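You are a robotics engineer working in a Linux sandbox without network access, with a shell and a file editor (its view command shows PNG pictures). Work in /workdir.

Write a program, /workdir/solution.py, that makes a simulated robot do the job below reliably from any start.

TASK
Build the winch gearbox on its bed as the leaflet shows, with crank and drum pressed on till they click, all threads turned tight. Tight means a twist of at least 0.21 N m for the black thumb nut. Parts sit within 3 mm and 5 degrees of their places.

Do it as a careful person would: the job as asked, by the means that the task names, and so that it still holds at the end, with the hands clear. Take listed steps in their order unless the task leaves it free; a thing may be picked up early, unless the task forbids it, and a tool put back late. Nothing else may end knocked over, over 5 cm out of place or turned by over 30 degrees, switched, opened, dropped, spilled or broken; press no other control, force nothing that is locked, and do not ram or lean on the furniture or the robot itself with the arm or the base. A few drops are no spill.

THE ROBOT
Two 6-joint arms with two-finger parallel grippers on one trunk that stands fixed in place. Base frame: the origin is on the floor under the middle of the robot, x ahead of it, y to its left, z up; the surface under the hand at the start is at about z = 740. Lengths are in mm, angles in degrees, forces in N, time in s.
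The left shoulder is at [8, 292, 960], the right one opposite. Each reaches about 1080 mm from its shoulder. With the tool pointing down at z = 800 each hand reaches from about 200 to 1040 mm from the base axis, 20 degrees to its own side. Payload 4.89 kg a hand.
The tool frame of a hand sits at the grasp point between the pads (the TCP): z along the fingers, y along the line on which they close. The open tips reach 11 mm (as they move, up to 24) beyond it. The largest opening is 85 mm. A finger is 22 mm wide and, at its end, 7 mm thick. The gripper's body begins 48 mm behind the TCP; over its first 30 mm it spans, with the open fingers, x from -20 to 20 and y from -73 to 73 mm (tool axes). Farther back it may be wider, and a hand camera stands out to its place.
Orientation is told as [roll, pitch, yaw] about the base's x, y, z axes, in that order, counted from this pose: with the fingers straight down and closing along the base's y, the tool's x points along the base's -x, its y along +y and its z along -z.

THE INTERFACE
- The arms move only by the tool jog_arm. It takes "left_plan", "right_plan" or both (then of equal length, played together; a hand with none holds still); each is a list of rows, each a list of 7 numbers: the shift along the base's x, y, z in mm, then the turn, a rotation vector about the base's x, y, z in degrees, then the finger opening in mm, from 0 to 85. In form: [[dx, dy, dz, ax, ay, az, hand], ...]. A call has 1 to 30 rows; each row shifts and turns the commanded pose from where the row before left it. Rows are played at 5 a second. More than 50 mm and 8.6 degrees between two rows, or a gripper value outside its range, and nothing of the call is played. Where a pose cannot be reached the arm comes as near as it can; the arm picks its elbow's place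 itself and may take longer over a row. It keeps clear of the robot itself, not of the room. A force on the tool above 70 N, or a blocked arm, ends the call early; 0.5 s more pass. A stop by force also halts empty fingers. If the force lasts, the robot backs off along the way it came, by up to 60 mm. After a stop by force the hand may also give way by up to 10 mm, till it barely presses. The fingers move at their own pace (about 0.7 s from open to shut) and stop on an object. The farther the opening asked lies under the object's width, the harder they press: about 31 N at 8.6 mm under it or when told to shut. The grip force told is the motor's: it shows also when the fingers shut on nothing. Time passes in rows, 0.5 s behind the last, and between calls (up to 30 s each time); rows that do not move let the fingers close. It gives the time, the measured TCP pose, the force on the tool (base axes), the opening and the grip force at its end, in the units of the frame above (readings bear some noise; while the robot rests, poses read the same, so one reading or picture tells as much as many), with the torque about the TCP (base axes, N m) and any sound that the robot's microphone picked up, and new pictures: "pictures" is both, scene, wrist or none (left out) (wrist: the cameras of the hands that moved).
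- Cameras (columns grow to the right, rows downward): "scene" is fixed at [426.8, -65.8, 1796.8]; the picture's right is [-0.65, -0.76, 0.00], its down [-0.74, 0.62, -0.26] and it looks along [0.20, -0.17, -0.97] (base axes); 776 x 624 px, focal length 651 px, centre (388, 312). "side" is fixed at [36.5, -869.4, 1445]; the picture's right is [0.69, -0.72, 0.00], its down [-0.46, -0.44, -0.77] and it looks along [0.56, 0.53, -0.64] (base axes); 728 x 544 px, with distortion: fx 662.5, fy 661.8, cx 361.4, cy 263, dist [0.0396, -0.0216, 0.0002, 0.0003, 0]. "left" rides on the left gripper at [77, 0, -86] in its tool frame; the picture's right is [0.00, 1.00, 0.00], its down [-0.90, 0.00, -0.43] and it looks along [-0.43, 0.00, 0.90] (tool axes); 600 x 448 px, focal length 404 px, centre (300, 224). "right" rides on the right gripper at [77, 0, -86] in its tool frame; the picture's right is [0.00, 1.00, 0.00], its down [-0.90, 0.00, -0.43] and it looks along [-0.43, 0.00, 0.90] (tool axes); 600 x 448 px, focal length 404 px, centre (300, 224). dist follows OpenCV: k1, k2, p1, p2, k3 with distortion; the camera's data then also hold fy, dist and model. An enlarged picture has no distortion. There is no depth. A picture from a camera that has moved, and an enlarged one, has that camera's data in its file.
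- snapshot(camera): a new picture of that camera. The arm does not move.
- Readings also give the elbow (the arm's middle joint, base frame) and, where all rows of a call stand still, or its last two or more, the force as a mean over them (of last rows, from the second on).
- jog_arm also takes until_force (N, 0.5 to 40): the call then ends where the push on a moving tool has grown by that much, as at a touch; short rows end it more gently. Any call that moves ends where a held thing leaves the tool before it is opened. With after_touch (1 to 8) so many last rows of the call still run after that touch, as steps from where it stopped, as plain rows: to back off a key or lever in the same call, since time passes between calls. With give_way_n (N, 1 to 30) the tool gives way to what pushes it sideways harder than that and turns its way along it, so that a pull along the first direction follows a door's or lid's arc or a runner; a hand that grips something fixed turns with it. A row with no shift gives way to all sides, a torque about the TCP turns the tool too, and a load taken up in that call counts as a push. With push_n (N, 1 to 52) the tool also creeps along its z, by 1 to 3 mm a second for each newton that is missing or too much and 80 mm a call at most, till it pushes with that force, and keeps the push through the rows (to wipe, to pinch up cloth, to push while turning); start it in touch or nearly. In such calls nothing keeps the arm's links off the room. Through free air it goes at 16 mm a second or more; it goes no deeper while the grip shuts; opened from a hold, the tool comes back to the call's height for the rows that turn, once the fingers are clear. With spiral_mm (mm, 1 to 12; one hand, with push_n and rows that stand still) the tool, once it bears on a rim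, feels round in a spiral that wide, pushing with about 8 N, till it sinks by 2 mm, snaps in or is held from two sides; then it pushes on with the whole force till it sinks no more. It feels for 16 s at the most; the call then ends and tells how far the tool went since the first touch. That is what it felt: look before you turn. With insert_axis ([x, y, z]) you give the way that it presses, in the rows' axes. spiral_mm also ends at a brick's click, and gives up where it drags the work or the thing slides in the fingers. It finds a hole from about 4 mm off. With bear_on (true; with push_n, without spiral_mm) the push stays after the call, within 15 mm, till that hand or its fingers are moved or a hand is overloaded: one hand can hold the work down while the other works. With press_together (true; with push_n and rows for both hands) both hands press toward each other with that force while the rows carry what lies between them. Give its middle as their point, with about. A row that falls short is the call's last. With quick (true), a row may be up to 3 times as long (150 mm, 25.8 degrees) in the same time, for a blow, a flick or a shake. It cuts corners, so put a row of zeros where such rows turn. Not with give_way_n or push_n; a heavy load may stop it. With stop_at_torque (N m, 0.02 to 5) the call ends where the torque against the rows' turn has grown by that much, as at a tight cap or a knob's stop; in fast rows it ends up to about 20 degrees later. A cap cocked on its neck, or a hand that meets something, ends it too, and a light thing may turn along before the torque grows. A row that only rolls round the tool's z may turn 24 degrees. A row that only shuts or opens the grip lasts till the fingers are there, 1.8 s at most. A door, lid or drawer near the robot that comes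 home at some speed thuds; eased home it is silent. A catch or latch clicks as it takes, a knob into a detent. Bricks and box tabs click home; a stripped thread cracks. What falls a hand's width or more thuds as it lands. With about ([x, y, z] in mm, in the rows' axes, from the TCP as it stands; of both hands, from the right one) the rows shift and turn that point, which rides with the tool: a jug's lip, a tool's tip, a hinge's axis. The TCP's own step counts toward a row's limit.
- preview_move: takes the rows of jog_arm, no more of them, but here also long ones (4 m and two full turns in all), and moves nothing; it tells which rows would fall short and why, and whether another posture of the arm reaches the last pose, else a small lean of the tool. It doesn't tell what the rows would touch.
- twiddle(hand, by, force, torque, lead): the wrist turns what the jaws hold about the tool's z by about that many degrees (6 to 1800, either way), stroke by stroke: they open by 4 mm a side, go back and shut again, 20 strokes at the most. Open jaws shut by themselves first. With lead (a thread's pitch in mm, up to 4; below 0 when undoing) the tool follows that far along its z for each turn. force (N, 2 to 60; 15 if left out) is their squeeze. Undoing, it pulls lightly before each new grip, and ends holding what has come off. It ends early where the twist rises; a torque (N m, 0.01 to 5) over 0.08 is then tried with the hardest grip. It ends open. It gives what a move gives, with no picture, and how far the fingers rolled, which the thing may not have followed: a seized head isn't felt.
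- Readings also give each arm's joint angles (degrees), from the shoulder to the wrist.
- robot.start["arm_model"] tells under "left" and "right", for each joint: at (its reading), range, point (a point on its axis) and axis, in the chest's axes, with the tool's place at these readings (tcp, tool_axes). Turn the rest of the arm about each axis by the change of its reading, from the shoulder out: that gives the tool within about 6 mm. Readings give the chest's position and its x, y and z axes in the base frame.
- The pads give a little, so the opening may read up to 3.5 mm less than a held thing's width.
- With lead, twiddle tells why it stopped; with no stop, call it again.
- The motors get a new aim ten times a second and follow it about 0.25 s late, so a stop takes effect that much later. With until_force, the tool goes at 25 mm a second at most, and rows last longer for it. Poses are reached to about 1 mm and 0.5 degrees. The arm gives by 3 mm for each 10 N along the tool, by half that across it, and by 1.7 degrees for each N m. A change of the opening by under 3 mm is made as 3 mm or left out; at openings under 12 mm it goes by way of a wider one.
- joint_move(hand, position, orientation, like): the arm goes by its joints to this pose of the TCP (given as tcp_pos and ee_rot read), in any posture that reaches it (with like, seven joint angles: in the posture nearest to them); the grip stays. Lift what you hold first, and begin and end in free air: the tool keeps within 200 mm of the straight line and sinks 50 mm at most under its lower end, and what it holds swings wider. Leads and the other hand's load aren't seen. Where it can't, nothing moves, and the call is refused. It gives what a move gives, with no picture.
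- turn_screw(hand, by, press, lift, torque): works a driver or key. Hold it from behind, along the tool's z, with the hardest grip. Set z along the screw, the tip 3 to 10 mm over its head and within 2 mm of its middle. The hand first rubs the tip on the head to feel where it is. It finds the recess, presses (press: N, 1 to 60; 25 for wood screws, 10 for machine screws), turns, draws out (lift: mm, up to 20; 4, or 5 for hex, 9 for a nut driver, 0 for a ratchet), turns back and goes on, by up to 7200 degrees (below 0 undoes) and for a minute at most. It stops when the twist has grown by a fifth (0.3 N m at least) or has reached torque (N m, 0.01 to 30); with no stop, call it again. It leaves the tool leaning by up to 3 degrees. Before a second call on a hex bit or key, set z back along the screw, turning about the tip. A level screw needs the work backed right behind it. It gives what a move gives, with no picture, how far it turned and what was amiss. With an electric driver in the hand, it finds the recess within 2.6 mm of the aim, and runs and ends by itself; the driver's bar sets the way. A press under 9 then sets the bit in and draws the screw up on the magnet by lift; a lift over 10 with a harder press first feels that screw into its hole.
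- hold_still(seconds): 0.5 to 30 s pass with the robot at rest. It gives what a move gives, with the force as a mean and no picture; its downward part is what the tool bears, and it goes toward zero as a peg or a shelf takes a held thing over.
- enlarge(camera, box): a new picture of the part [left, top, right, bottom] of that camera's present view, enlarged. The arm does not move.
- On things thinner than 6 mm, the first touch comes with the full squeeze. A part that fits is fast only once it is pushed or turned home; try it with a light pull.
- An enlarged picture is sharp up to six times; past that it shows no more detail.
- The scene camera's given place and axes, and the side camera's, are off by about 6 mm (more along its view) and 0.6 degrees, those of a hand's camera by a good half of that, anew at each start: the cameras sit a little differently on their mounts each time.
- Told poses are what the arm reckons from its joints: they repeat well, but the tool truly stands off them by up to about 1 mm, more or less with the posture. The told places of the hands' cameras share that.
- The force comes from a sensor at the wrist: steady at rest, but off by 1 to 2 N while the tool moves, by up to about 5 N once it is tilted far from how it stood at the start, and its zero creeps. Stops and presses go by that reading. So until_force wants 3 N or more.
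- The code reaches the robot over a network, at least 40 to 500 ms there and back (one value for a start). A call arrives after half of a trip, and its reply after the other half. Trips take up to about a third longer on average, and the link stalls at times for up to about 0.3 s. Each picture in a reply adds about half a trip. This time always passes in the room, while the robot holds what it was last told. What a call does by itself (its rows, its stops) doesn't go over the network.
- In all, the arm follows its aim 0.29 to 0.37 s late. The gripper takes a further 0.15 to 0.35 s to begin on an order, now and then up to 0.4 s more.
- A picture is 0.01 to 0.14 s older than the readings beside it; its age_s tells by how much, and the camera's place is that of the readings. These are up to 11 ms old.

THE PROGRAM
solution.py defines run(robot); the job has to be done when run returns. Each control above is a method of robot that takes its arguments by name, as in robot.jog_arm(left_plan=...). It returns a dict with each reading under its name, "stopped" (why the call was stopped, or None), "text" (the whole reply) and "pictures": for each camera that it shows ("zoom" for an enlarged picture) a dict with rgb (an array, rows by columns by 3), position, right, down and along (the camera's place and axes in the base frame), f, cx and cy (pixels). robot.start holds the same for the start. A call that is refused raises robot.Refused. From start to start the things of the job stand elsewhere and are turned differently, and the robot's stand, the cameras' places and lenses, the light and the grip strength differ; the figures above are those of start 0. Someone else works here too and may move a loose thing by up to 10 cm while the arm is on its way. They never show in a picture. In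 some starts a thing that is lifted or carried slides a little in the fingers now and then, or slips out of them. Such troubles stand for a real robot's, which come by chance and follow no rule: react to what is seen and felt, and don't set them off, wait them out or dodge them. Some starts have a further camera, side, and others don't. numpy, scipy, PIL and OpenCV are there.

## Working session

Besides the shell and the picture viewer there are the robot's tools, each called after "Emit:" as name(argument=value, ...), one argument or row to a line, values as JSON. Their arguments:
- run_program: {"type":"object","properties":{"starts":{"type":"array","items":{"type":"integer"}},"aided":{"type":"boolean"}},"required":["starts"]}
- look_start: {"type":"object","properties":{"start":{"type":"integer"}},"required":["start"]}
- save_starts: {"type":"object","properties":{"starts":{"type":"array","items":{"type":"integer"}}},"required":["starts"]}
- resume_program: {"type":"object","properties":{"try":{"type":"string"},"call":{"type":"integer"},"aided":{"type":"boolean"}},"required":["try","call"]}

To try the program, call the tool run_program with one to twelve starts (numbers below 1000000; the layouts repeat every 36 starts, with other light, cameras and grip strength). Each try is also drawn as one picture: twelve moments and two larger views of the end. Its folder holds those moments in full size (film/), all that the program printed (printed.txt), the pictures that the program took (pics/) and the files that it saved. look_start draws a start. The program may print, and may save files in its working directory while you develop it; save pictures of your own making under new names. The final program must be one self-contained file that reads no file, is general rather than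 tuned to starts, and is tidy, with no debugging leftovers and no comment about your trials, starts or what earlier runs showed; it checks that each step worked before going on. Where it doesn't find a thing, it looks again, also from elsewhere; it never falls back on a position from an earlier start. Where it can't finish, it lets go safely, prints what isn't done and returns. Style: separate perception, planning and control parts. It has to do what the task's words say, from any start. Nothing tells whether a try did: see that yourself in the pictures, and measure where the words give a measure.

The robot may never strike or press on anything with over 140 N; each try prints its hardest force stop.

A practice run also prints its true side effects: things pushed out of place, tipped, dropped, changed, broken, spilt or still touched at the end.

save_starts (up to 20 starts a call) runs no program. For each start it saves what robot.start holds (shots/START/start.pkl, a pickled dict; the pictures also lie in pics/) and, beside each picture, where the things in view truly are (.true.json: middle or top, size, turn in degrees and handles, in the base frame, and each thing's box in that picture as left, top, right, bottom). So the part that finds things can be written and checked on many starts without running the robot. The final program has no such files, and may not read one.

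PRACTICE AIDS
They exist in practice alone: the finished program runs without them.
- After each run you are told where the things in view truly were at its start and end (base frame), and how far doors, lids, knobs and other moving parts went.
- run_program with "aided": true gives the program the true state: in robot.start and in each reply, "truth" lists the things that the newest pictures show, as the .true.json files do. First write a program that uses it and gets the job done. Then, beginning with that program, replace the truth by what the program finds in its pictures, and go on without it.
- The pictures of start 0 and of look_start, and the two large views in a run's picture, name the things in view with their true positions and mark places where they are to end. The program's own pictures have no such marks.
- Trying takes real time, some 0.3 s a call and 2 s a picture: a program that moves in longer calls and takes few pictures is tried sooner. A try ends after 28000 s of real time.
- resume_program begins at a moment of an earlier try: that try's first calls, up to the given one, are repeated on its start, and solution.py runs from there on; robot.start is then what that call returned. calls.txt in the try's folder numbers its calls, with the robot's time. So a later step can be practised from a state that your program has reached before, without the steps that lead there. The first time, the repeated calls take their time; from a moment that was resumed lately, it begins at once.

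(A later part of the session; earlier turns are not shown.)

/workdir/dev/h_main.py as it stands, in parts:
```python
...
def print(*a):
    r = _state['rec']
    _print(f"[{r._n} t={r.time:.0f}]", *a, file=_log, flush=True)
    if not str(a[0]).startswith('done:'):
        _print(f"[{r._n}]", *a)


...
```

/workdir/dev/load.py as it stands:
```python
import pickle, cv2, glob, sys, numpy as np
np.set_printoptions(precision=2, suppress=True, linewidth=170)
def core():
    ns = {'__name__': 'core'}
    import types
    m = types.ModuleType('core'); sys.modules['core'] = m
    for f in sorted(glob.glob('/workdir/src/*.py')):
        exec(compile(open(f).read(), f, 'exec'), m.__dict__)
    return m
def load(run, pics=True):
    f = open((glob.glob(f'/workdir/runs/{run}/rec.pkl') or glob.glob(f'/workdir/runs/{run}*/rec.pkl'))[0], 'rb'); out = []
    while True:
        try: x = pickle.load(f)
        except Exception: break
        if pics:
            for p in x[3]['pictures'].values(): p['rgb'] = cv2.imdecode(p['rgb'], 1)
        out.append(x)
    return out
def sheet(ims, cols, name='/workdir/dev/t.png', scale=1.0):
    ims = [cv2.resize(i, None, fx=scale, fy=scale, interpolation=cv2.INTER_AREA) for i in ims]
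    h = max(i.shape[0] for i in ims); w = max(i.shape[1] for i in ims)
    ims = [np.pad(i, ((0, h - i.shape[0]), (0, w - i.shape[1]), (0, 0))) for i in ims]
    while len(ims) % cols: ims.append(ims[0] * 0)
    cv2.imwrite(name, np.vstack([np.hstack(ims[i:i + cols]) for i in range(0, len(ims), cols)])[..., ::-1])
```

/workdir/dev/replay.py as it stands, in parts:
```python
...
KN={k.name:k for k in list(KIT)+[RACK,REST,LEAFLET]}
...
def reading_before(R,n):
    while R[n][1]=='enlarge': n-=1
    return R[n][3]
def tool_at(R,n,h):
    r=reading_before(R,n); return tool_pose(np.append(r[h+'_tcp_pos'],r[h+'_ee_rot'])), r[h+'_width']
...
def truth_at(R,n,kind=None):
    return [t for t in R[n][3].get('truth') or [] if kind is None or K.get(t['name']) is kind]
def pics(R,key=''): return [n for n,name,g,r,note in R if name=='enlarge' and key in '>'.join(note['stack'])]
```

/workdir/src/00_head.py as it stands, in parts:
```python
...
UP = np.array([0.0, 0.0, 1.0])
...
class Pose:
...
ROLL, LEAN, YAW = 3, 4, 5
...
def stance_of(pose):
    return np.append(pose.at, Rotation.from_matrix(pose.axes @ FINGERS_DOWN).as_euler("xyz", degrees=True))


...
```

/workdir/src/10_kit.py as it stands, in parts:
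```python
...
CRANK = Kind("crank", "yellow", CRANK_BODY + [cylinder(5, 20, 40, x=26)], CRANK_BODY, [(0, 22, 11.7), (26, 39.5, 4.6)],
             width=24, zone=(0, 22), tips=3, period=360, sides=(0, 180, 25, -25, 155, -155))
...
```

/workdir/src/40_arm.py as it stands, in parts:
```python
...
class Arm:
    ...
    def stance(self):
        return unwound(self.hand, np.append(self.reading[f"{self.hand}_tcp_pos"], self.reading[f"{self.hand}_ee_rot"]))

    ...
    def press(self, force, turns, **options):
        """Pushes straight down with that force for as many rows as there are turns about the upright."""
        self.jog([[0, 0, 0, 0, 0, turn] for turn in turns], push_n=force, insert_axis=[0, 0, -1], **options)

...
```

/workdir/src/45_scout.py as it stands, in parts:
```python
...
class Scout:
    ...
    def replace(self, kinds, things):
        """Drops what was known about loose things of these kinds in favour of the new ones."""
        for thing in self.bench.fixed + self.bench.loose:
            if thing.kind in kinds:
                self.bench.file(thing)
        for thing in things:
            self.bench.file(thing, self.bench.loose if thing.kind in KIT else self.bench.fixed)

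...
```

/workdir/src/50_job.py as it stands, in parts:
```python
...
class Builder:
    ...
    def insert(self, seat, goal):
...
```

View /workdir/dev/t.png

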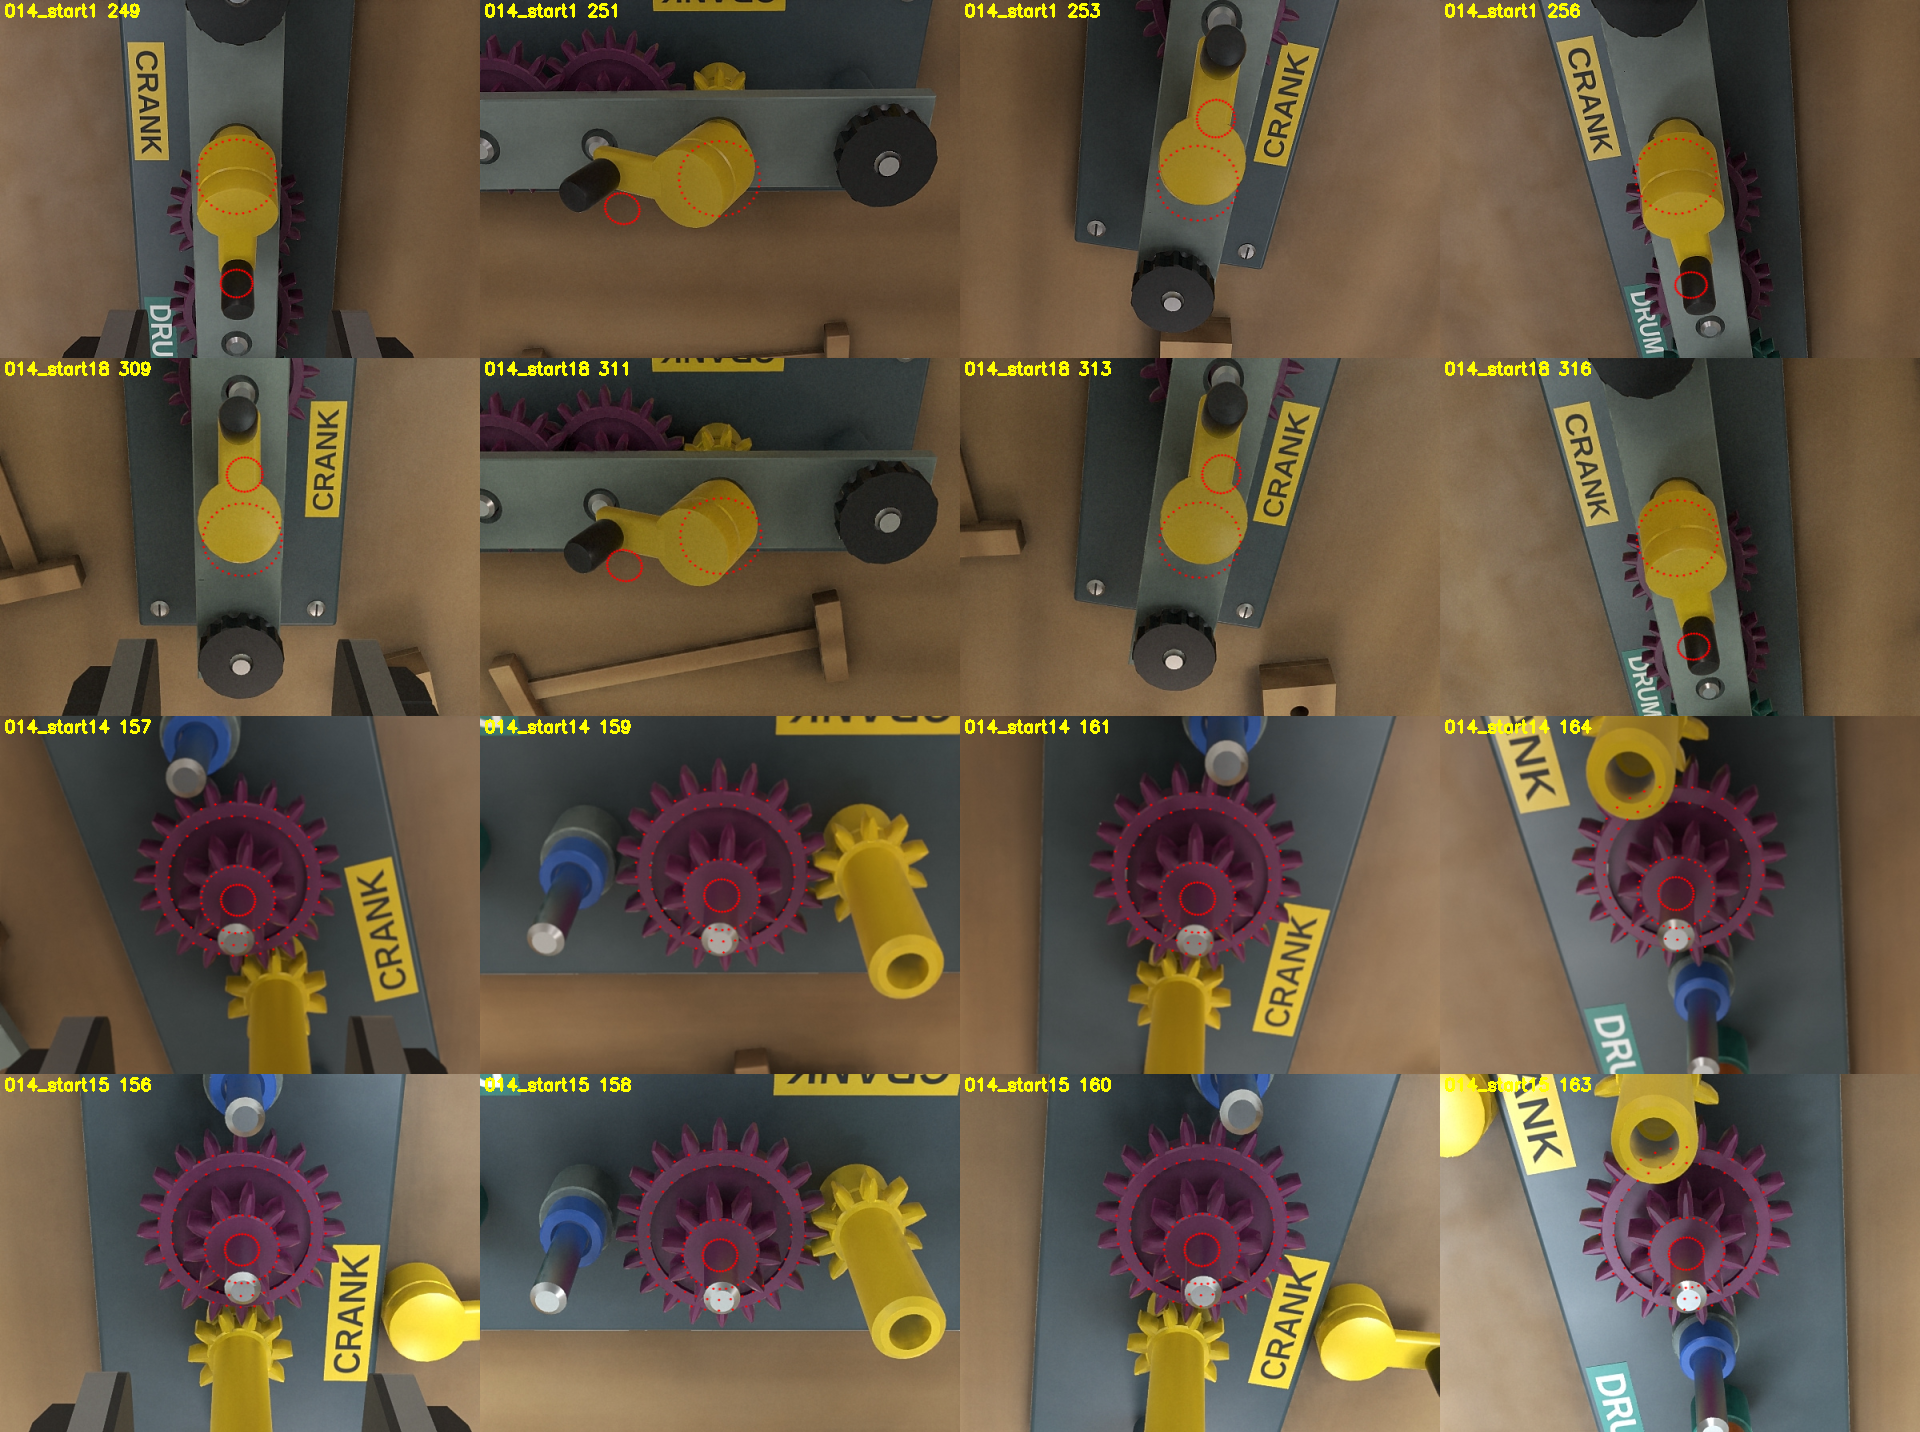

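```bash
cd /workdir && cat > dev/show.py <<'E'
import sys; sys.path.insert(0,'/workdir/dev')
from load import *
run=sys.argv[1]; a=int(sys.argv[2]) if len(sys.argv)>2 else 0; b=int(sys.argv[3]) if len(sys.argv)>3 else 10**6
for n,name,given,r,note in load(run,False):
    if a<=n<=b:
        h='left' if ('left_plan' in given or given.get('camera')=='left' or given.get('hand')=='left') else 'right'
        st='>'.join(s for s in note.get('stack',[]) if s not in('run','build','fit','call','jog','follow','bring'))[-24:]
        if name=='enlarge':
            if len(sys.argv)>4: print(n,st,[(t['centre'],t['yaw'],t['tilt']) for t in r.get('truth') or [] if sys.argv[4] in t['name']])
            continue
        plan=np.array(given.get(h+'_plan',[[0]*7]))
        o=' '.join(f'{k[:6]}={v}' for k,v in given.items() if not k.endswith('_plan') and k not in('camera','hand','insert_axis','box','about'))
        f=lambda v,d=1:' '.join(f'{x:.{d}f}' for x in v)
        stop=(r.get('stopped') or '').replace('the force on the tool changed by as much as was asked','touch').replace('; the commanded pose is now the measured one','').replace('stopped in row','row').replace(' (right hand)','')
        print(n,h[0],st,f"{len(plan)}r[{f(plan[:,:6].sum(0),0)}]{plan[-1,6]:.0f}",o,'->',f(r[h+'_tcp_pos']),'|',f(r[h+'_ee_rot'],0),'w',r.get(h+'_width'),'F',f(r[h+'_ft_force'],0),stop[:70],r.get('heard') or '')
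E
python3 dev/show.py 014_start1 228 249 r | sed -e "s/\[(.*\])\]$//" ; echo;  python3 dev/show.py 014_start16 234 256 drum; echo; python3 dev/show.py 014_start16 290 326 "hand crank"
```

```text
228 r insert 4r[-0 0 -9 0 -0 -0]0  -> 631.6 -308.2 852.6 | -0 0 -60 w 41.1 F -0 -0 0  
229 r insert>feel 6r[0 0 -21 0 -0 -0]0 until_=8.0 -> 631.8 -307.4 836.0 | 0 -0 -60 w 41.1 F -0 -0 2 row 6: touch; the commanded pose now lies on the row's line, as far al 
230 r insert>release>grip 1r[0 0 0 0 0 0]52  -> 631.8 -307.4 836.0 | 0 -0 -60 w 51.7 F 0 -1 0  
231 r insert>release>back_off 7r[-0 0 75 0 0 0]52  -> 631.8 -307.4 910.5 | 0 -0 -60 w 51.7 F -0 -1 -1  
232 _seat>height_on_pin>look [([632.0, -269.0, 775.0], 128.0, 0), ([632.0, -307.0, 780.0], 138.0, 0), ([632.0, -193.0, 798.0], 107.0, 0), ([632.0, -231.0, 779.0], -66.0, 0), ([632.0, -269.0, 789.0], 95.0, 0), ([632.0, -307.0, 807.0], -109.0, 0), ([632.0, -250.0, 805.0], -90.0, 0), ([546.0, -240.0, 760.0], -23.0, 0), ([632.0, -307.0, 826.0], -102.0, 0), ([792.0, -210.0, 746.0], -84.0, 0)]
233 r press_home>send>travel 4r[0 -1 -26 0 0 -0]0  -> 631.8 -308.2 884.1 | 0 -0 -60 w 0.0 F -0 -0 0  
234 r press_home>feel 8r[0 -0 -25 -0 0 -0]0 until_=8.0 -> 632.9 -308.2 863.7 | -0 0 -60 w 0.0 F -0 -1 2 row 8: touch; the commanded pose now lies on the row's line, as far al 
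235 r press_home>press 10r[0 0 0 0 0 0]0 push_n=30 -> 633.5 -308.1 861.8 | 0 0 -60 w 0.0 F -2 0 29  snap
236 r press_home>back_off 7r[-0 -0 75 0 0 0]0  -> 631.8 -308.3 922.6 | -0 0 -60 w 0.0 F -0 -0 -0  
237 r press_home>back_off 4r[2 -0 14 -0 -0 -0]0  -> 633.4 -308.8 937.5 | 0 0 -60 w 0.0 F -0 -0 -0  
238 r pick>send>travel 9r[-98 72 -86 -0 0 40]46  -> 535.4 -236.6 851.6 | -0 -0 -20 w 46.4 F 0 -0 0  
239 pick>look [([632.0, -269.0, 775.0], 128.0, 0), ([632.0, -307.0, 780.0], 138.0, 0), ([632.0, -193.0, 798.0], 107.0, 0), ([632.0, -231.0, 779.0], -66.0, 0), ([632.0, -269.0, 789.0], 95.0, 0), ([633.0, -307.0, 807.0], -109.0, 0), ([632.0, -250.0, 805.0], -90.0, 0), ([546.0, -240.0, 760.0], -23.0, 0), ([633.0, -307.0, 825.0], -102.0, 0)]
240 r pick 5r[1 -0 -35 0 0 -3]46  -> 536.3 -236.6 816.5 | 0 0 -23 w 46.4 F -0 -0 0  
241 r pick>feel 13r[0 -0 -40 -0 0 -0]46 until_=8.0 -> 536.5 -236.6 776.5 | 0 0 -23 w 46.4 F -0 -1 0  
242 r pick>grip 1r[0 0 0 0 0 0]0  -> 536.4 -236.5 776.5 | 0 0 -23 w 24.0 F -0 -0 0  
243 r insert>carry>travel 22r[95 43 99 -0 0 -66]0  -> 631.3 -193.5 874.9 | -0 0 -89 w 24.0 F -0 -1 0  
244 insert>carry>look [([632.0, -269.0, 775.0], 128.0, 0), ([632.0, -307.0, 780.0], 138.0, 0), ([632.0, -193.0, 798.0], 107.0, 0), ([632.0, -231.0, 779.0], -66.0, 0), ([632.0, -269.0, 789.0], 95.0, 0), ([633.0, -307.0, 807.0], -109.0, 0), ([632.0, -250.0, 805.0], -90.0, 0), ([632.0, -203.0, 858.0], -89.0, 0), ([633.0, -307.0, 825.0], -102.0, 0), ([792.0, -210.0, 746.0], -84.0, 0)]
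245 r insert 4r[0 -5 1 -0 -0 -0]0  -> 631.6 -199.3 876.2 | -0 0 -90 w 24.0 F -0 0 -0  
246 r insert>feel 6r[0 0 -21 -0 -0 0]0 until_=8.0 -> 631.3 -198.3 861.2 | 0 0 -90 w 24.0 F -0 -0 1 row 6: touch; the commanded pose now lies on the row's line, as far al 
247 r insert>release>grip 1r[0 0 0 0 0 0]34  -> 631.3 -198.3 861.2 | 0 0 -90 w 34.3 F -0 -0 0  
248 r insert>release>back_off 7r[-0 -0 75 0 0 0]34  -> 631.5 -198.5 936.0 | 0 0 -90 w 34.3 F -0 -0 -1  
249 _seat>height_on_pin>look [([632.0, -269.0, 775.0], 128.0, 0), ([632.0, -307.0, 780.0], 138.0, 0), ([632.0, -193.0, 798.0], 108.0, 0), ([632.0, -231.0, 779.0], -66.0, 0), ([632.0, -269.0, 789.0], 95.0, 0), ([633.0, -307.0, 807.0], -109.0, 0), ([632.0, -250.0, 805.0], -90.0, 0), ([632.0, -211.0, 834.0], -90.0, 27), ([633.0, -307.0, 825.0], -102.0, 0), ([792.0, -210.0, 746.0], -84.0, 0)]

234 r pick>send>travel 10r[-107 -131 -72 1 -1 47]64  -> 625.5 -488.3 839.3 | -0 -0 60 w 64.0 F 1 0 -0  
235 pick>look [([732.0, -307.0, 807.0], -127.0, 0), ([626.0, -487.0, 754.0], 122.0, 0)]
236 r pick 5r[1 1 -35 -0 0 0]64  -> 626.3 -487.0 803.4 | 0 0 60 w 64.0 F 0 -0 0  
237 r pick>feel 13r[0 -0 -40 0 -0 0]64 until_=8.0 -> 626.7 -487.1 764.7 | -0 0 60 w 64.0 F 1 -0 0  
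238 r pick>grip 1r[0 0 0 0 0 0]0  -> 626.8 -487.4 765.0 | -0 -0 60 w 41.3 F 1 0 -0  
239 r insert>carry>travel 16r[106 180 99 0 0 0]0  -> 732.3 -307.0 863.8 | 0 -0 60 w 41.3 F 0 -1 0  
240 insert>carry>look [([732.0, -307.0, 807.0], -127.0, 0), ([732.0, -307.0, 853.0], 122.0, 0)]
241 r insert 5r[3 3 -13 -0 0 0]0  -> 734.5 -303.8 850.6 | 0 -0 60 w 41.3 F 1 -0 -0  
242 r insert>feel 6r[0 -0 -21 -0 0 -0]0 until_=8.0 -> 734.8 -304.1 849.7 | -0 -0 60 w 41.3 F 1 -0 1 row 3: touch; the commanded pose now lies on the row's line, as far al 
243 r insert>press 8r[0 0 0 0 0 0]0 push_n=10 -> 735.1 -304.4 849.5 | -0 -0 60 w 41.3 F -0 -0 10  
244 r insert>feel 6r[0 0 -20 0 0 -0]0 until_=8.0 -> 735.3 -304.9 849.8 | -0 0 60 w 41.3 F 1 -0 1 row 3: touch; the commanded pose now lies on the row's line, as far al 
245 r insert>press 5r[0 0 0 0 0 0]0 push_n=10 spiral=5 -> 731.9 -306.3 837.0 | -0 0 60 w 41.3 F 1 0 2 row 5: it sank and bears again, or is held from two sides 
246 r insert>feel 2r[0 0 -7 0 0 0]0 until_=8.0 -> 732.0 -306.3 837.0 | -0 0 60 w 41.3 F 0 0 1 row 2: touch; the commanded pose now lies on the row's line, as far al 
247 r insert>press 8r[0 0 0 0 0 0]0 push_n=10 -> 732.3 -306.3 836.9 | -0 -0 60 w 41.3 F -1 -0 9  
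248 r insert>feel 2r[0 0 -7 0 0 0]0 until_=8.0 -> 732.3 -306.5 835.9 | -0 0 60 w 41.3 F 1 0 0 row 2: touch; the commanded pose now lies on the row's line, as far al snap
249 r insert>press 8r[0 0 0 0 0 0]0 push_n=10 -> 732.4 -306.5 835.8 | -0 -0 60 w 41.3 F -2 -0 9  
250 r insert>feel 2r[0 0 -6 0 0 0]0 until_=8.0 -> 732.6 -306.9 835.9 | 0 -0 60 w 41.3 F 0 0 1 row 2: touch; the commanded pose now lies on the row's line, as far al 
251 r insert>press 8r[0 0 0 0 0 0]0 push_n=10 -> 732.6 -306.9 835.8 | 0 -0 60 w 41.3 F -2 -1 9  
252 r go>set_down>carry>travel 18r[-104 -176 -48 -0 -0 0]0  -> 628.9 -482.9 783.7 | 0 -0 60 w 41.3 F 1 0 0  pop
253 r go>set_down>carry>travel 4r[-0 -0 4 -0 -0 0]0  -> 627.8 -483.1 787.8 | -0 -0 60 w 41.3 F 0 -0 -0  
254 t_go>set_down>carry>look [([732.0, -307.0, 807.0], -127.0, 0), ([628.0, -483.0, 777.0], 122.0, 0)]
255 r let_go>set_down>feel 10r[1 -0 -32 -0 0 -0]0 until_=8.0 -> 628.8 -482.7 765.1 | -0 0 60 w 41.3 F 1 -0 1 row 10: touch; the commanded pose now lies on the row's line, as far a 
256 r go>set_down>release>grip 1r[0 0 0 0 0 0]52  -> 628.9 -482.7 765.1 | 0 0 60 w 52.8 F 1 -0 0  

290 r insert>feel 7r[-0 0 -22 0 -0 0]0 until_=8.0 -> 736.3 -296.5 849.6 | 0 0 75 w 41.3 F 0 0 2 row 4: touch; the commanded pose now lies on the row's line, as far al 
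291 r insert>press 8r[0 0 0 0 0 0]0 push_n=10 -> 735.9 -296.8 849.3 | -0 0 75 w 41.3 F 0 -0 8  
292 r insert>feel 6r[0 0 -19 0 0 0]0 until_=8.0 -> 736.6 -296.5 849.6 | -0 0 75 w 41.3 F 1 -1 1 row 3: touch; the commanded pose now lies on the row's line, as far al 
293 r insert>press 5r[0 0 0 0 0 0]0 push_n=10 spiral=5 -> 735.1 -298.8 837.0 | 0 0 75 w 41.3 F 0 -0 1 row 5: it sank and bears again, or is held from two sides 
294 r insert>feel 2r[0 0 -7 0 -0 -0]0 until_=8.0 -> 735.1 -298.8 837.0 | 0 0 75 w 41.3 F 0 0 1 row 2: touch; the commanded pose now lies on the row's line, as far al 
295 r insert>press 8r[0 0 0 0 0 0]0 push_n=10 -> 735.2 -298.8 836.8 | 0 0 75 w 41.3 F -2 -0 9  
296 r insert>feel 2r[0 0 -7 0 -0 -0]0 until_=8.0 -> 735.2 -298.8 837.0 | 0 0 75 w 41.3 F 0 0 2 row 2: touch; the commanded pose now lies on the row's line, as far al 
297 r insert>press 8r[0 0 0 0 0 0]0 push_n=10 -> 735.2 -299.0 836.9 | 0 -0 75 w 41.3 F -1 -0 9  
298 r insert>feel 2r[0 0 -7 -0 -0 -0]0 until_=8.0 -> 734.8 -299.0 835.8 | 0 0 75 w 41.3 F -0 -0 -0 row 2: touch; the commanded pose now lies on the row's line, as far al snap
299 r insert>release>grip 1r[0 0 0 0 0 0]52  -> 734.7 -298.9 836.0 | -0 -0 75 w 52.5 F 1 -0 0  
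300 r insert>release>back_off 7r[-1 0 75 0 0 0]52  -> 734.7 -299.2 911.3 | -0 -0 75 w 52.5 F 1 -0 -0  
301 _seat>height_on_pin>look [([827.0, -309.0, 760.0], 3.0, 0)]
302 r press_home>send>travel 4r[-2 -9 -26 0 0 0]0  -> 732.3 -307.5 884.7 | 0 0 75 w 0.0 F 1 -0 1  
303 r press_home>feel 8r[0 -0 -26 -0 -0 -0]0 until_=8.0 -> 733.5 -307.4 862.9 | 0 0 75 w 0.0 F 1 -0 2 row 8: touch; the commanded pose now lies on the row's line, as far al 
304 r press_home>back_off 7r[0 0 75 0 0 0]0  -> 733.0 -307.0 937.4 | 0 0 75 w 0.0 F 1 -0 -0  
305 r pick>send>travel 14r[88 -4 -85 -4 5 -75]46  -> 821.5 -310.7 852.8 | -0 8 -0 w 46.1 F 1 -1 -0  
306 pick>look [([827.0, -309.0, 760.0], 3.0, 0)]
307 r pick 5r[-5 0 -35 0 0 4]46  -> 816.4 -310.7 817.0 | 0 8 4 w 46.1 F 1 -1 0  
308 r pick>feel 13r[-5 0 -39 0 -0 -0]46 until_=8.0 -> 810.9 -310.7 778.9 | 0 8 4 w 46.1 F 1 -0 0  
309 r pick>grip 1r[0 0 0 0 0 0]0  -> 810.9 -310.7 779.1 | 0 8 4 w 24.0 F 1 -0 1  
310 r insert>carry>travel 27r[-78 124 99 -0 -0 -93]0  -> 731.5 -186.0 877.2 | 0 7 -90 w 24.0 F 1 -1 -1  
311 insert>carry>look [([732.0, -202.0, 858.0], -90.0, 0)]
312 r insert 4r[1 -1 -9 0 0 0]0  -> 732.3 -187.0 867.9 | 0 7 -90 w 24.0 F 1 -1 -0  
313 r insert>feel 6r[0 -0 -21 0 0 0]0 until_=8.0 -> 732.8 -186.9 861.8 | 0 7 -90 w 24.0 F 1 -0 -1 row 4: touch; the commanded pose now lies on the row's line, as far al 
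314 r insert>press 8r[0 0 0 0 0 0]0 push_n=10 -> 733.1 -187.0 861.5 | 0 8 -90 w 24.0 F -1 -0 10  
315 r insert>feel 4r[0 0 -14 0 0 0]0 until_=8.0 -> 733.1 -187.1 860.7 | 0 8 -90 w 24.0 F 2 -0 -0 row 3: touch; the commanded pose now lies on the row's line, as far al 
316 r insert>press 8r[0 0 0 0 0 0]0 push_n=10 -> 733.4 -187.0 850.8 | 0 7 -90 w 24.0 F 1 -0 10  
317 r insert>feel 1r[0 0 -4 0 0 0]0 until_=8.0 -> 733.8 -187.0 851.0 | 0 8 -90 w 24.0 F 1 -1 2 row 1: touch; the commanded pose now lies on the row's line, as far al 
318 r insert>release>grip 1r[0 0 0 0 0 0]34  -> 732.9 -187.0 850.0 | 0 8 -90 w 34.6 F 1 -1 0  
319 r insert>release>back_off 7r[-0 -10 74 0 0 0]34  -> 732.6 -197.1 924.7 | 0 8 -90 w 34.6 F 2 -1 -1  
320 _seat>height_on_pin>look [([732.0, -202.0, 832.0], -90.0, 0)]
321 r press_home>send>travel 8r[-0 4 -46 -8 0 0]0  -> 732.5 -193.9 878.4 | -0 0 -90 w 0.0 F 1 -0 1  
322 r press_home>feel 8r[-0 0 -25 -0 -0 -0]0 until_=8.0 -> 733.0 -193.9 858.2 | -0 0 -90 w 0.0 F 1 -0 2 row 8: touch; the commanded pose now lies on the row's line, as far al 
323 r press_home>press 10r[0 0 0 0 0 0]0 push_n=30 -> 734.1 -194.1 856.7 | 0 0 -90 w 0.0 F -3 -2 31  snap
324 r press_home>back_off 7r[-0 0 75 0 0 0]0  -> 732.5 -194.4 916.7 | -0 0 -90 w 0.0 F 1 0 -0  
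325 r press_home>back_off 4r[1 0 15 -0 -0 -0]0  -> 734.2 -194.1 931.6 | 0 0 -90 w 0.0 F 1 0 -0  
326 r park>travel 16r[-284 -406 188 -0 0 90]0  -> 449.0 -599.0 1120.5 | 0 -0 -0 w 0.0 F 1 0 -0  
```

```bash
cd /workdir/dev && cat > t_held.py <<'E'
from replay import *
CENTRE={CRANK:[10,0,20]}
def true_mid(R,n,kind,near):
    T=truth_at(R,n,kind)
    return min(T,key=lambda t:np.linalg.norm(np.array(t['centre'])-near)) if T else None
if __name__=='__main__':
  tot=0
  for d in sorted(glob.glob('/workdir/runs/'+sys.argv[1]+'*')):
    run=d.split('/')[-1]; R=load(run,False)
    for n in pics(R,'carry'):
        h,kn,at,ax=R[n][4]['held']; k=KN[kn]; hold=Pose(at,ax); tool,w=tool_at(R,n,h)
        mid=(tool@hold)(CENTRE.get(k,UP*max(b[:,2].max() for b in k.bodies)/2)); t=true_mid(R,n,k,mid)
        after=R[n+1][4]['held']; est=after[2]-at if after else np.zeros(3)
        err=(np.array(t['centre'])-mid)@tool.axes if t else np.full(3,np.nan); tot+=1
        if not np.abs(err).max()<1.6 or np.abs(est).max()>0 or t['tilt']>1: print(run,n,kn,'true',err.round(1),'tilt',t and t['tilt'],'est',est.round(1),'lean',round(stance_of(tool)[LEAN]))
  print(tot)
E
python3 t_held.py 014
```

```text
014_start1 55 axle true [ 2.1  0.2 -0.5] tilt 0 est [0. 0. 0.] lean 0
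014_start1 91 axle true [1.8 0.9 0.1] tilt 0 est [0. 0. 0.] lean 0
014_start1 163 drum gear true [ 1.6  0.6 -0.6] tilt 1 est [0. 0. 0.] lean 0
014_start1 244 crank true [0.9 0.7 0. ] tilt 0 est [ 5.3  0.  10.8] lean 0
014_start11 55 axle true [-1.8  0.6  0.4] tilt 0 est [0. 0. 0.] lean 0
014_start11 68 axle true [-1.1 -0.3  2.2] tilt 0 est [-3.1  0.   5.6] lean 0
014_start11 82 axle true [ 2.8 -0.1 -4.1] tilt 2 est [ 1.2  0.  -3.2] lean 0
014_start12 67 axle true [ 1.9 -0.8 -0.2] tilt 0 est [0. 0. 0.] lean 0
014_start12 172 crank pinion true [-1.9  0.1 -0. ] tilt 0 est [0. 0. 0.] lean 0
014_start12 217 double gear true [-1.7  1.1 -0.3] tilt 0 est [0. 0. 0.] lean 0
014_start12 230 drum gear true [-2.3  0.3 -0.1] tilt 1 est [0. 0. 0.] lean 0
014_start14 205 double gear true [-0.7 -1.7 -0.2] tilt 0 est [0. 0. 0.] lean -15
014_start14 311 double gear true [ 1.   0.7 -2.2] tilt 0 est [0. 0. 0.] lean 23
014_start14 336 double gear true [ 1.1  1.  -2.2] tilt 0 est [0. 0. 0.] lean 22
014_start15 316 double gear true [ 0.1 -0.8  5.1] tilt 0 est [0.  0.  6.7] lean 0
014_start15 378 double gear true [-1.6  0.2  0.2] tilt 0 est [0. 0. 0.] lean 0
014_start16 240 drum true [ 0.   0.3 -0.1] tilt 0 est [ 4.4  0.  -3.3] lean 0
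014_start16 254 drum true [-4.7 -0.1  3.2] tilt 0 est [0. 0. 0.] lean 0
014_start16 264 drum true [-0.2  0.2 -0. ] tilt 0 est [ 4.4  0.  -3.3] lean 0
014_start16 278 drum true [-5.  -0.1  3.8] tilt 0 est [0. 0. 0.] lean 0
014_start16 288 drum true [-0.8 -0.2  0.1] tilt 0 est [ 3.5  0.  -2.4] lean 0
014_start18 194 drum gear true [-0.9 -0.2 -0.7] tilt 1 est [-2.9  0.   1.9] lean 38
014_start18 277 drum true [ 0.4 -0.5 -0.2] tilt 0 est [ 2.7  0.  -1.2] lean 0
014_start18 296 crank true [ 0.8  0.1 -0.3] tilt 0 est [-3.8  0.   9.5] lean 0
014_start26 146 long spacer true [-1.6  0.8 -1.5] tilt 1 est [ 0.2  0.  -2.2] lean 0
014_start6 205 thumb nut true [-0.3 -0.2  0.2] tilt 2 est [0. 0. 0.] lean 0
014_start6 225 thumb nut true [-0.2 -0.6 -0.2] tilt 2 est [0. 0. 0.] lean 0
014_start8 105 short spacer true [-1.7  0.2 -0.5] tilt 1 est [0. 0. 0.] lean 0
153
```

```bash
cd /workdir && python3 dev/show.py 014_start6 163 176 "drum gear"; echo; python3 dev/show.py 014_start15 120 133 "pinion"; echo; python3 dev/show.py 014_start26 96 109 "short"; echo;  python3 dev/show.py 014_start11 61 94 "axle"
```

```text
163 _seat>height_on_pin>look [([779.0, 26.0, 757.0], -28.0, 0)]
164 r pick>send>travel 12r[247 295 -38 0 -0 -0]37  -> 779.4 26.7 851.5 | -0 0 75 w 38.9 F -0 -1 0  
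165 pick>look [([779.0, 26.0, 757.0], -28.0, 0)]
166 r pick 5r[0 -1 -35 0 0 0]37  -> 779.3 26.2 816.1 | 0 -0 75 w 38.9 F 0 -1 -0  
167 r pick>feel 13r[0 -0 -40 -0 0 -0]37 until_=8.0 -> 779.9 25.9 775.8 | 0 0 75 w 38.9 F -0 0 -0  
168 r pick>grip 1r[0 0 0 0 0 0]0  -> 779.9 25.9 775.8 | 0 0 75 w 0.0 F -0 0 -0  
169 r pick>grip 1r[0 0 0 0 0 0]37  -> 779.9 25.9 775.8 | 0 0 75 w 36.7 F -0 0 -0  
170 r pick>back_off 7r[0 0 75 0 0 0]37  -> 779.6 25.8 850.6 | 0 0 75 w 36.7 F 0 -0 -0  
171 r find>view>send>travel 13r[9 0 135 -1 1 -75]85  -> 788.4 26.1 985.8 | 0 2 0 w 85.2 F 0 -1 -0  
172 find>view>look [([862.0, 26.0, 757.0], -31.0, 0)]
173 r find>view>send>travel 15r[-9 9 -0 -0 0 90]85  -> 780.5 35.9 985.8 | 0 2 90 w 85.2 F 0 -1 -0  
174 find>view>look [([862.0, 26.0, 757.0], -31.0, 0)]
175 r pick>send>travel 9r[76 -16 -134 2 -1 -45]37  -> 856.2 19.1 851.1 | 0 0 45 w 36.7 F 1 -0 0  
176 pick>look [([862.0, 26.0, 757.0], -31.0, 0)]

120 _seat>height_on_pin>look [([760.0, 53.0, 767.0], 6.0, 0)]
121 r pick>send>travel 12r[128 360 -4 0 -0 -0]37  -> 759.8 54.2 868.5 | 0 0 -105 w 36.7 F 0 0 0  
122 pick>look [([760.0, 53.0, 767.0], 6.0, 0)]
123 r pick 5r[-0 -0 -36 0 0 0]37  -> 759.6 54.1 831.7 | 0 0 -105 w 36.7 F -0 0 1  
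124 r pick>feel 13r[0 0 -39 -0 0 0]37 until_=8.0 -> 759.8 54.0 792.7 | -0 0 -105 w 36.7 F 0 0 1  
125 r pick>grip 1r[0 0 0 0 0 0]0  -> 759.8 53.9 792.7 | -0 0 -105 w 0.0 F 0 0 1  
126 r pick>grip 1r[0 0 0 0 0 0]37  -> 759.8 53.9 792.7 | -0 0 -105 w 36.7 F 0 0 0  
127 r pick>back_off 7r[0 -0 75 0 0 0]37  -> 759.8 54.2 867.5 | -0 0 -105 w 36.7 F 0 -0 -0  
128 r find>view>send>travel 17r[9 -0 118 1 1 105]85  -> 769.7 53.7 985.0 | 0 2 0 w 85.2 F -0 0 -1  
129 find>view>look [([734.0, -2.0, 767.0], 4.0, 0)]
130 r find>view>send>travel 15r[-10 10 1 -0 0 90]85  -> 760.2 63.4 985.2 | 0 2 90 w 85.2 F 1 0 0  
131 find>view>look [([734.0, -2.0, 767.0], 4.0, 0)]
132 r pick>send>travel 7r[-27 -65 -118 2 -0 0]37  -> 733.2 -1.5 867.6 | -0 0 90 w 37.2 F 0 0 0  
133 pick>look [([734.0, -2.0, 767.0], 4.0, 0)]

96 _seat>height_on_pin>look [([759.0, -462.0, 745.0], 13.0, 0)]
97 r pick>send>travel 7r[26 -153 -41 -0 -0 15]38  -> 756.7 -459.9 841.8 | -0 -0 -45 w 38.3 F 0 0 0  
98 pick>look [([759.0, -462.0, 745.0], 13.0, 0)]
99 r pick 5r[1 -1 -35 0 -0 -0]38  -> 756.9 -461.4 806.5 | 0 0 -45 w 38.3 F 0 0 0  
100 r pick>feel 13r[1 0 -40 -0 -0 0]38 until_=8.0 -> 758.2 -461.1 766.1 | 0 -0 -45 w 38.3 F 0 0 0  
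101 r pick>grip 1r[0 0 0 0 0 0]0  -> 758.2 -461.2 766.0 | 0 -0 -45 w 0.0 F -0 0 0  
102 r pick>grip 1r[0 0 0 0 0 0]38  -> 758.2 -461.2 766.1 | 0 -0 -45 w 38.1 F -0 0 -0  
103 r pick>back_off 7r[-0 0 75 0 0 0]38  -> 758.0 -460.5 841.0 | 0 -0 -45 w 38.1 F 0 0 -0  
104 r find>view>send>travel 10r[35 -1 142 3 7 45]85  -> 792.8 -461.3 982.7 | 0 8 -0 w 85.3 F 0 0 -0  
105 find>view>look [([674.0, -506.0, 745.0], 10.0, 0)]
106 r find>view>send>travel 16r[-35 35 0 -0 -0 90]85  -> 758.3 -425.7 982.5 | 0 8 90 w 85.3 F 0 0 -0  
107 find>view>look [([674.0, -506.0, 745.0], 10.0, 0)]
108 r ey>view>send>park>travel 16r[-308 -174 138 5 -5 -90]85  -> 450.2 -600.0 1120.7 | 0 0 0 w 85.3 F 0 -0 -0  
109 l >survey>view>send>travel 15r[487 -189 -57 0 -11 0]85  -> 908.3 290.0 1063.4 | -0 -11 0 w 85.3 F 0 -0 0  

61 _seat>height_on_pin>look [([792.0, -69.0, 775.0], -86.0, 0), ([794.0, -99.0, 775.0], -86.0, 0), ([796.0, -129.0, 775.0], -86.0, 0), ([832.0, -292.0, 782.0], -89.0, 0)]
62 r pick>send>travel 7r[-37 163 -7 -0 -0 4]30  -> 794.3 -127.5 876.2 | -0 -0 -71 w 29.6 F -0 -0 0  
63 pick>look [([792.0, -69.0, 775.0], -86.0, 0), ([794.0, -99.0, 775.0], -86.0, 0), ([796.0, -129.0, 775.0], -86.0, 0), ([832.0, -292.0, 782.0], -89.0, 0), ([795.0, -114.0, 751.0], -86.0, 0)]
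64 r pick 5r[2 0 -35 0 -0 0]30  -> 796.3 -127.1 841.6 | 0 -0 -71 w 29.6 F -0 0 0  
65 r pick>feel 13r[-0 -0 -40 -0 0 -0]30 until_=8.0 -> 795.9 -127.5 801.5 | -0 -0 -71 w 29.6 F -0 0 0  
66 r pick>grip 1r[0 0 0 0 0 0]0  -> 795.9 -127.5 801.5 | -0 -0 -71 w 8.1 F -0 0 1  
67 r insert>carry>travel 19r[36 -202 39 0 -0 -4]0  -> 832.0 -329.9 840.6 | 0 -0 -75 w 8.1 F -0 0 0  
68 insert>carry>look [([792.0, -69.0, 775.0], -86.0, 0), ([794.0, -99.0, 775.0], -86.0, 0), ([832.0, -331.0, 812.0], -85.0, 0), ([832.0, -292.0, 782.0], -89.0, 0)]
69 r insert 4r[-1 3 -4 0 0 0]0  -> 830.9 -326.1 835.7 | 0 0 -75 w 8.1 F -0 0 0  
70 r insert>feel 8r[-0 -0 -26 -0 -0 0]0 until_=8.0 -> 830.7 -325.7 828.7 | 0 0 -75 w 8.1 F 0 0 1 row 6: touch; the commanded pose now lies on the row's line, as far al 
71 r insert>press 8r[0 0 0 0 0 0]0 push_n=10 -> 830.9 -325.7 828.7 | 0 0 -75 w 8.1 F -2 0 10  
72 r insert>feel 6r[0 0 -19 -0 0 0]0 until_=8.0 -> 831.1 -325.9 828.5 | 0 -0 -75 w 8.1 F -0 0 2 row 4: touch; the commanded pose now lies on the row's line, as far al 
73 r insert>press 8r[0 0 0 0 0 0]0 push_n=10 -> 831.2 -325.9 828.4 | 0 0 -75 w 8.1 F -2 0 10  
74 r insert>feel 6r[0 0 -18 -0 0 0]0 until_=8.0 -> 831.1 -326.2 828.1 | 0 0 -75 w 8.1 F -0 0 2 row 3: touch; the commanded pose now lies on the row's line, as far al 
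75 r insert>press 8r[0 0 0 0 0 0]0 push_n=10 -> 830.9 -326.3 828.1 | 0 0 -75 w 8.1 F -0 0 10  
76 r insert>feel 5r[0 0 -18 -0 0 0]0 until_=8.0 -> 831.5 -326.2 827.8 | -0 -0 -75 w 8.1 F -1 0 1 row 3: touch; the commanded pose now lies on the row's line, as far al 
77 r insert>press 8r[0 0 0 0 0 0]0 push_n=10 -> 831.1 -326.2 827.8 | 0 -0 -75 w 8.1 F -0 1 10  
78 r insert>feel 5r[0 0 -18 -0 0 0]0 until_=8.0 -> 831.4 -326.2 827.7 | -0 -0 -75 w 8.1 F -0 0 1 row 3: touch; the commanded pose now lies on the row's line, as far al 
79 r insert>press 8r[0 0 0 0 0 0]0 push_n=10 -> 831.2 -326.2 827.6 | -0 -0 -75 w 8.1 F -2 0 10  
80 r go>set_down>carry>travel 20r[-36 202 6 0 -0 4]0  -> 794.3 -124.8 828.2 | 0 0 -71 w 8.1 F -0 1 0  
81 r go>set_down>carry>travel 4r[1 0 5 -0 0 -0]0  -> 795.1 -124.5 832.9 | -0 -0 -71 w 8.1 F -0 0 -0  
82 t_go>set_down>carry>look [([792.0, -69.0, 775.0], -86.0, 0), ([794.0, -99.0, 775.0], -86.0, 0), ([795.0, -125.0, 805.0], -82.0, 2), ([832.0, -292.0, 782.0], -89.0, 0), ([795.0, -114.0, 751.0], -86.0, 0)]
83 r let_go>set_down>feel 11r[0 -1 -35 0 -0 0]0 until_=8.0 -> 794.8 -124.6 819.6 | 0 -0 -71 w 8.1 F -0 0 1 row 7: touch; the commanded pose now lies on the row's line, as far al 
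84 r go>set_down>release>grip 1r[0 0 0 0 0 0]18  -> 794.8 -124.6 819.6 | 0 -0 -71 w 17.6 F -0 0 0  
85 r et_down>release>back_off 7r[-0 0 75 0 0 0]18  -> 794.4 -124.9 893.8 | 0 -0 -71 w 17.6 F 0 0 -0  
86 r pick>send>travel 4r[1 -3 -17 0 0 -0]30  -> 796.0 -126.7 876.5 | 0 0 -71 w 29.6 F -0 0 0  
87 pick>look [([792.0, -69.0, 775.0], -86.0, 0), ([794.0, -99.0, 775.0], -86.0, 0), ([798.0, -157.0, 766.0], -176.0, 90), ([832.0, -292.0, 782.0], -89.0, 0), ([795.0, -114.0, 751.0], -86.0, 0)]
88 r pick 5r[-6 14 -35 -0 0 0]30  -> 789.4 -113.1 841.0 | -0 0 -71 w 29.6 F 0 0 0  
89 r pick>feel 13r[1 0 -40 0 -0 -0]30 until_=8.0 -> 790.1 -112.9 800.9 | 0 0 -71 w 29.6 F -0 0 0  
90 r pick>grip 1r[0 0 0 0 0 0]0  -> 790.0 -112.9 800.9 | 0 0 -71 w 0.0 F -0 0 1  
91 r pick>grip 1r[0 0 0 0 0 0]30  -> 790.0 -112.9 800.9 | 0 0 -71 w 30.0 F -0 0 1  
92 r pick>back_off 7r[-0 -0 75 0 0 0]30  -> 790.1 -113.2 875.7 | 0 0 -71 w 30.0 F -0 0 0  
93 r find>view>send>travel 13r[35 0 108 4 6 71]85  -> 825.2 -113.4 984.0 | 0 8 -0 w 85.2 F 1 1 -0  
94 find>view>look [([784.0, -68.0, 775.0], -83.0, 5), ([787.0, -99.0, 775.0], -88.0, 6), ([796.0, -156.0, 766.0], -174.0, 90), ([832.0, -292.0, 782.0], -89.0, 0), ([791.0, -113.0, 751.0], -84.0, 0)]
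```

```bash
cd /workdir/dev && cat > t_drops.py <<'E'
from replay import *
for d in sorted(sum([glob.glob('/workdir/runs/'+a+'*') for a in sys.argv[1:]],[])):
    run=d.split('/')[-1]; R=load(run,False)
    for n,name,g,r,note in R:
        if 'left the tool' in (r.get('stopped') or ''):
            h='left' if 'left_plan' in g else 'right'; r0=reading_before(R,n-1)
            rows=np.array(g[h+'_plan'])
            print(run,n,note.get('held') and note['held'][1],r['stopped'][8:18],'of',len(rows),'from',r0[h+'_tcp_pos'],'at',r[h+'_tcp_pos'],'goal',(r0[h+'_tcp_pos']+rows[:,:3].sum(0)).round(),'dt',round(r['time_s']-r0['time_s'],1),r.get('heard'))
E
python3 t_drops.py 012 014; cat ../runs/014_start0/printed.txt | head -3; cd ..;  python3 dev/show.py 014_start0 88 97 "axle" | cut -c1-250
```

```text
012_start1 96 None in row 4 ( of 11 from [737.0, -378.9, 900.0] at [700.0, -331.0, 899.0] goal [ 607. -211.  900.] dt 1.3 thud
012_start11 74 None in row 6 ( of 11 from [705.1, -592.9, 900.0] at [779.1, -424.4, 899.9] goal [ 829. -312.  900.] dt 2.2 thud
012_start15 100 None in row 5 ( of 11 from [690.9, 99.2, 900.4] at [667.1, 2.8, 900.5] goal [ 626. -153.  900.] dt 1.6 thud
012_start16 58 None in row 11  of 13 from [743.1, -205.2, 900.2] at [812.2, -549.2, 845.6] goal [ 812. -549.  801.] dt 2.9 thud
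014_start0 92 axle in row 16  of 24 from [592.7, -49.5, 802.1] at [624.9, -340.5, 892.0] goal [ 632. -407.  841.] dt 4.0 None
014_start26 157 crank pinion in row 13  of 22 from [634.6, 77.4, 791.9] at [686.9, -71.4, 887.2] goal [ 731. -193.  878.] dt 3.1 thud
014_start5 104 short spacer in row 26  of 29 from [956.4, -588.5, 767.2] at [859.7, -296.1, 851.9] goal [ 882. -268.  853.] dt 5.9 None
[92] axle 4: stopped in row 16 (right hand): the held thing left the tool; the commanded pose is now the measured one
[119] axle 4: it is no longer where it was seen
[125] axle 4: it is no longer where it was seen
88 pick>look [([592.0, -49.0, 775.0], -119.0, 0), ([632.0, -369.0, 782.0], -119.0, 0), ([632.0, -331.0, 782.0], -120.0, 0), ([632.0, -293.0, 782.0], -119.0, 0), ([571.0, -89.0, 751.0], -119.0, 0)]
89 r pick 5r[0 -1 -36 -0 -0 0]30  -> 592.9 -49.4 840.6 | 0 0 61 w 30.4 F 0 0 1  
90 r pick>feel 13r[-0 0 -39 -0 -0 0]30 until_=8.0 -> 592.7 -49.5 802.1 | -0 -0 61 w 30.4 F -0 0 1  
91 r pick>grip 1r[0 0 0 0 0 0]0  -> 592.7 -49.5 802.1 | -0 -0 61 w 8.0 F -1 0 1  
92 r insert>carry>travel 24r[40 -358 39 0 0 -1]0  -> 624.9 -340.5 892.0 | 0 -0 61 w 0.0 F 0 1 0 row 16: the held thing left the tool 
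93 r let_go>grip 1r[0 0 0 0 0 0]18  -> 624.7 -340.8 892.2 | 0 -0 61 w 18.0 F 0 1 0  thud
94 r find>view>send>travel 12r[35 0 91 -4 7 -61]85  -> 660.1 -340.8 982.1 | -0 8 0 w 85.2 F 0 0 0  
95 find>view>look [([213.0, -392.0, 4.0], -130.0, 90), ([632.0, -369.0, 782.0], -119.0, 0), ([632.0, -331.0, 782.0], -120.0, 0), ([632.0, -293.0, 782.0], -119.0, 0)]
96 r find>view>send>travel 15r[-35 36 1 0 0 90]85  -> 625.0 -305.0 983.8 | 0 8 90 w 85.2 F 1 0 1  
97 find>view>look [([213.0, -392.0, 4.0], -130.0, 90), ([632.0, -369.0, 782.0], -119.0, 0), ([632.0, -331.0, 782.0], -120.0, 0), ([632.0, -293.0, 782.0], -119.0, 0)]
```

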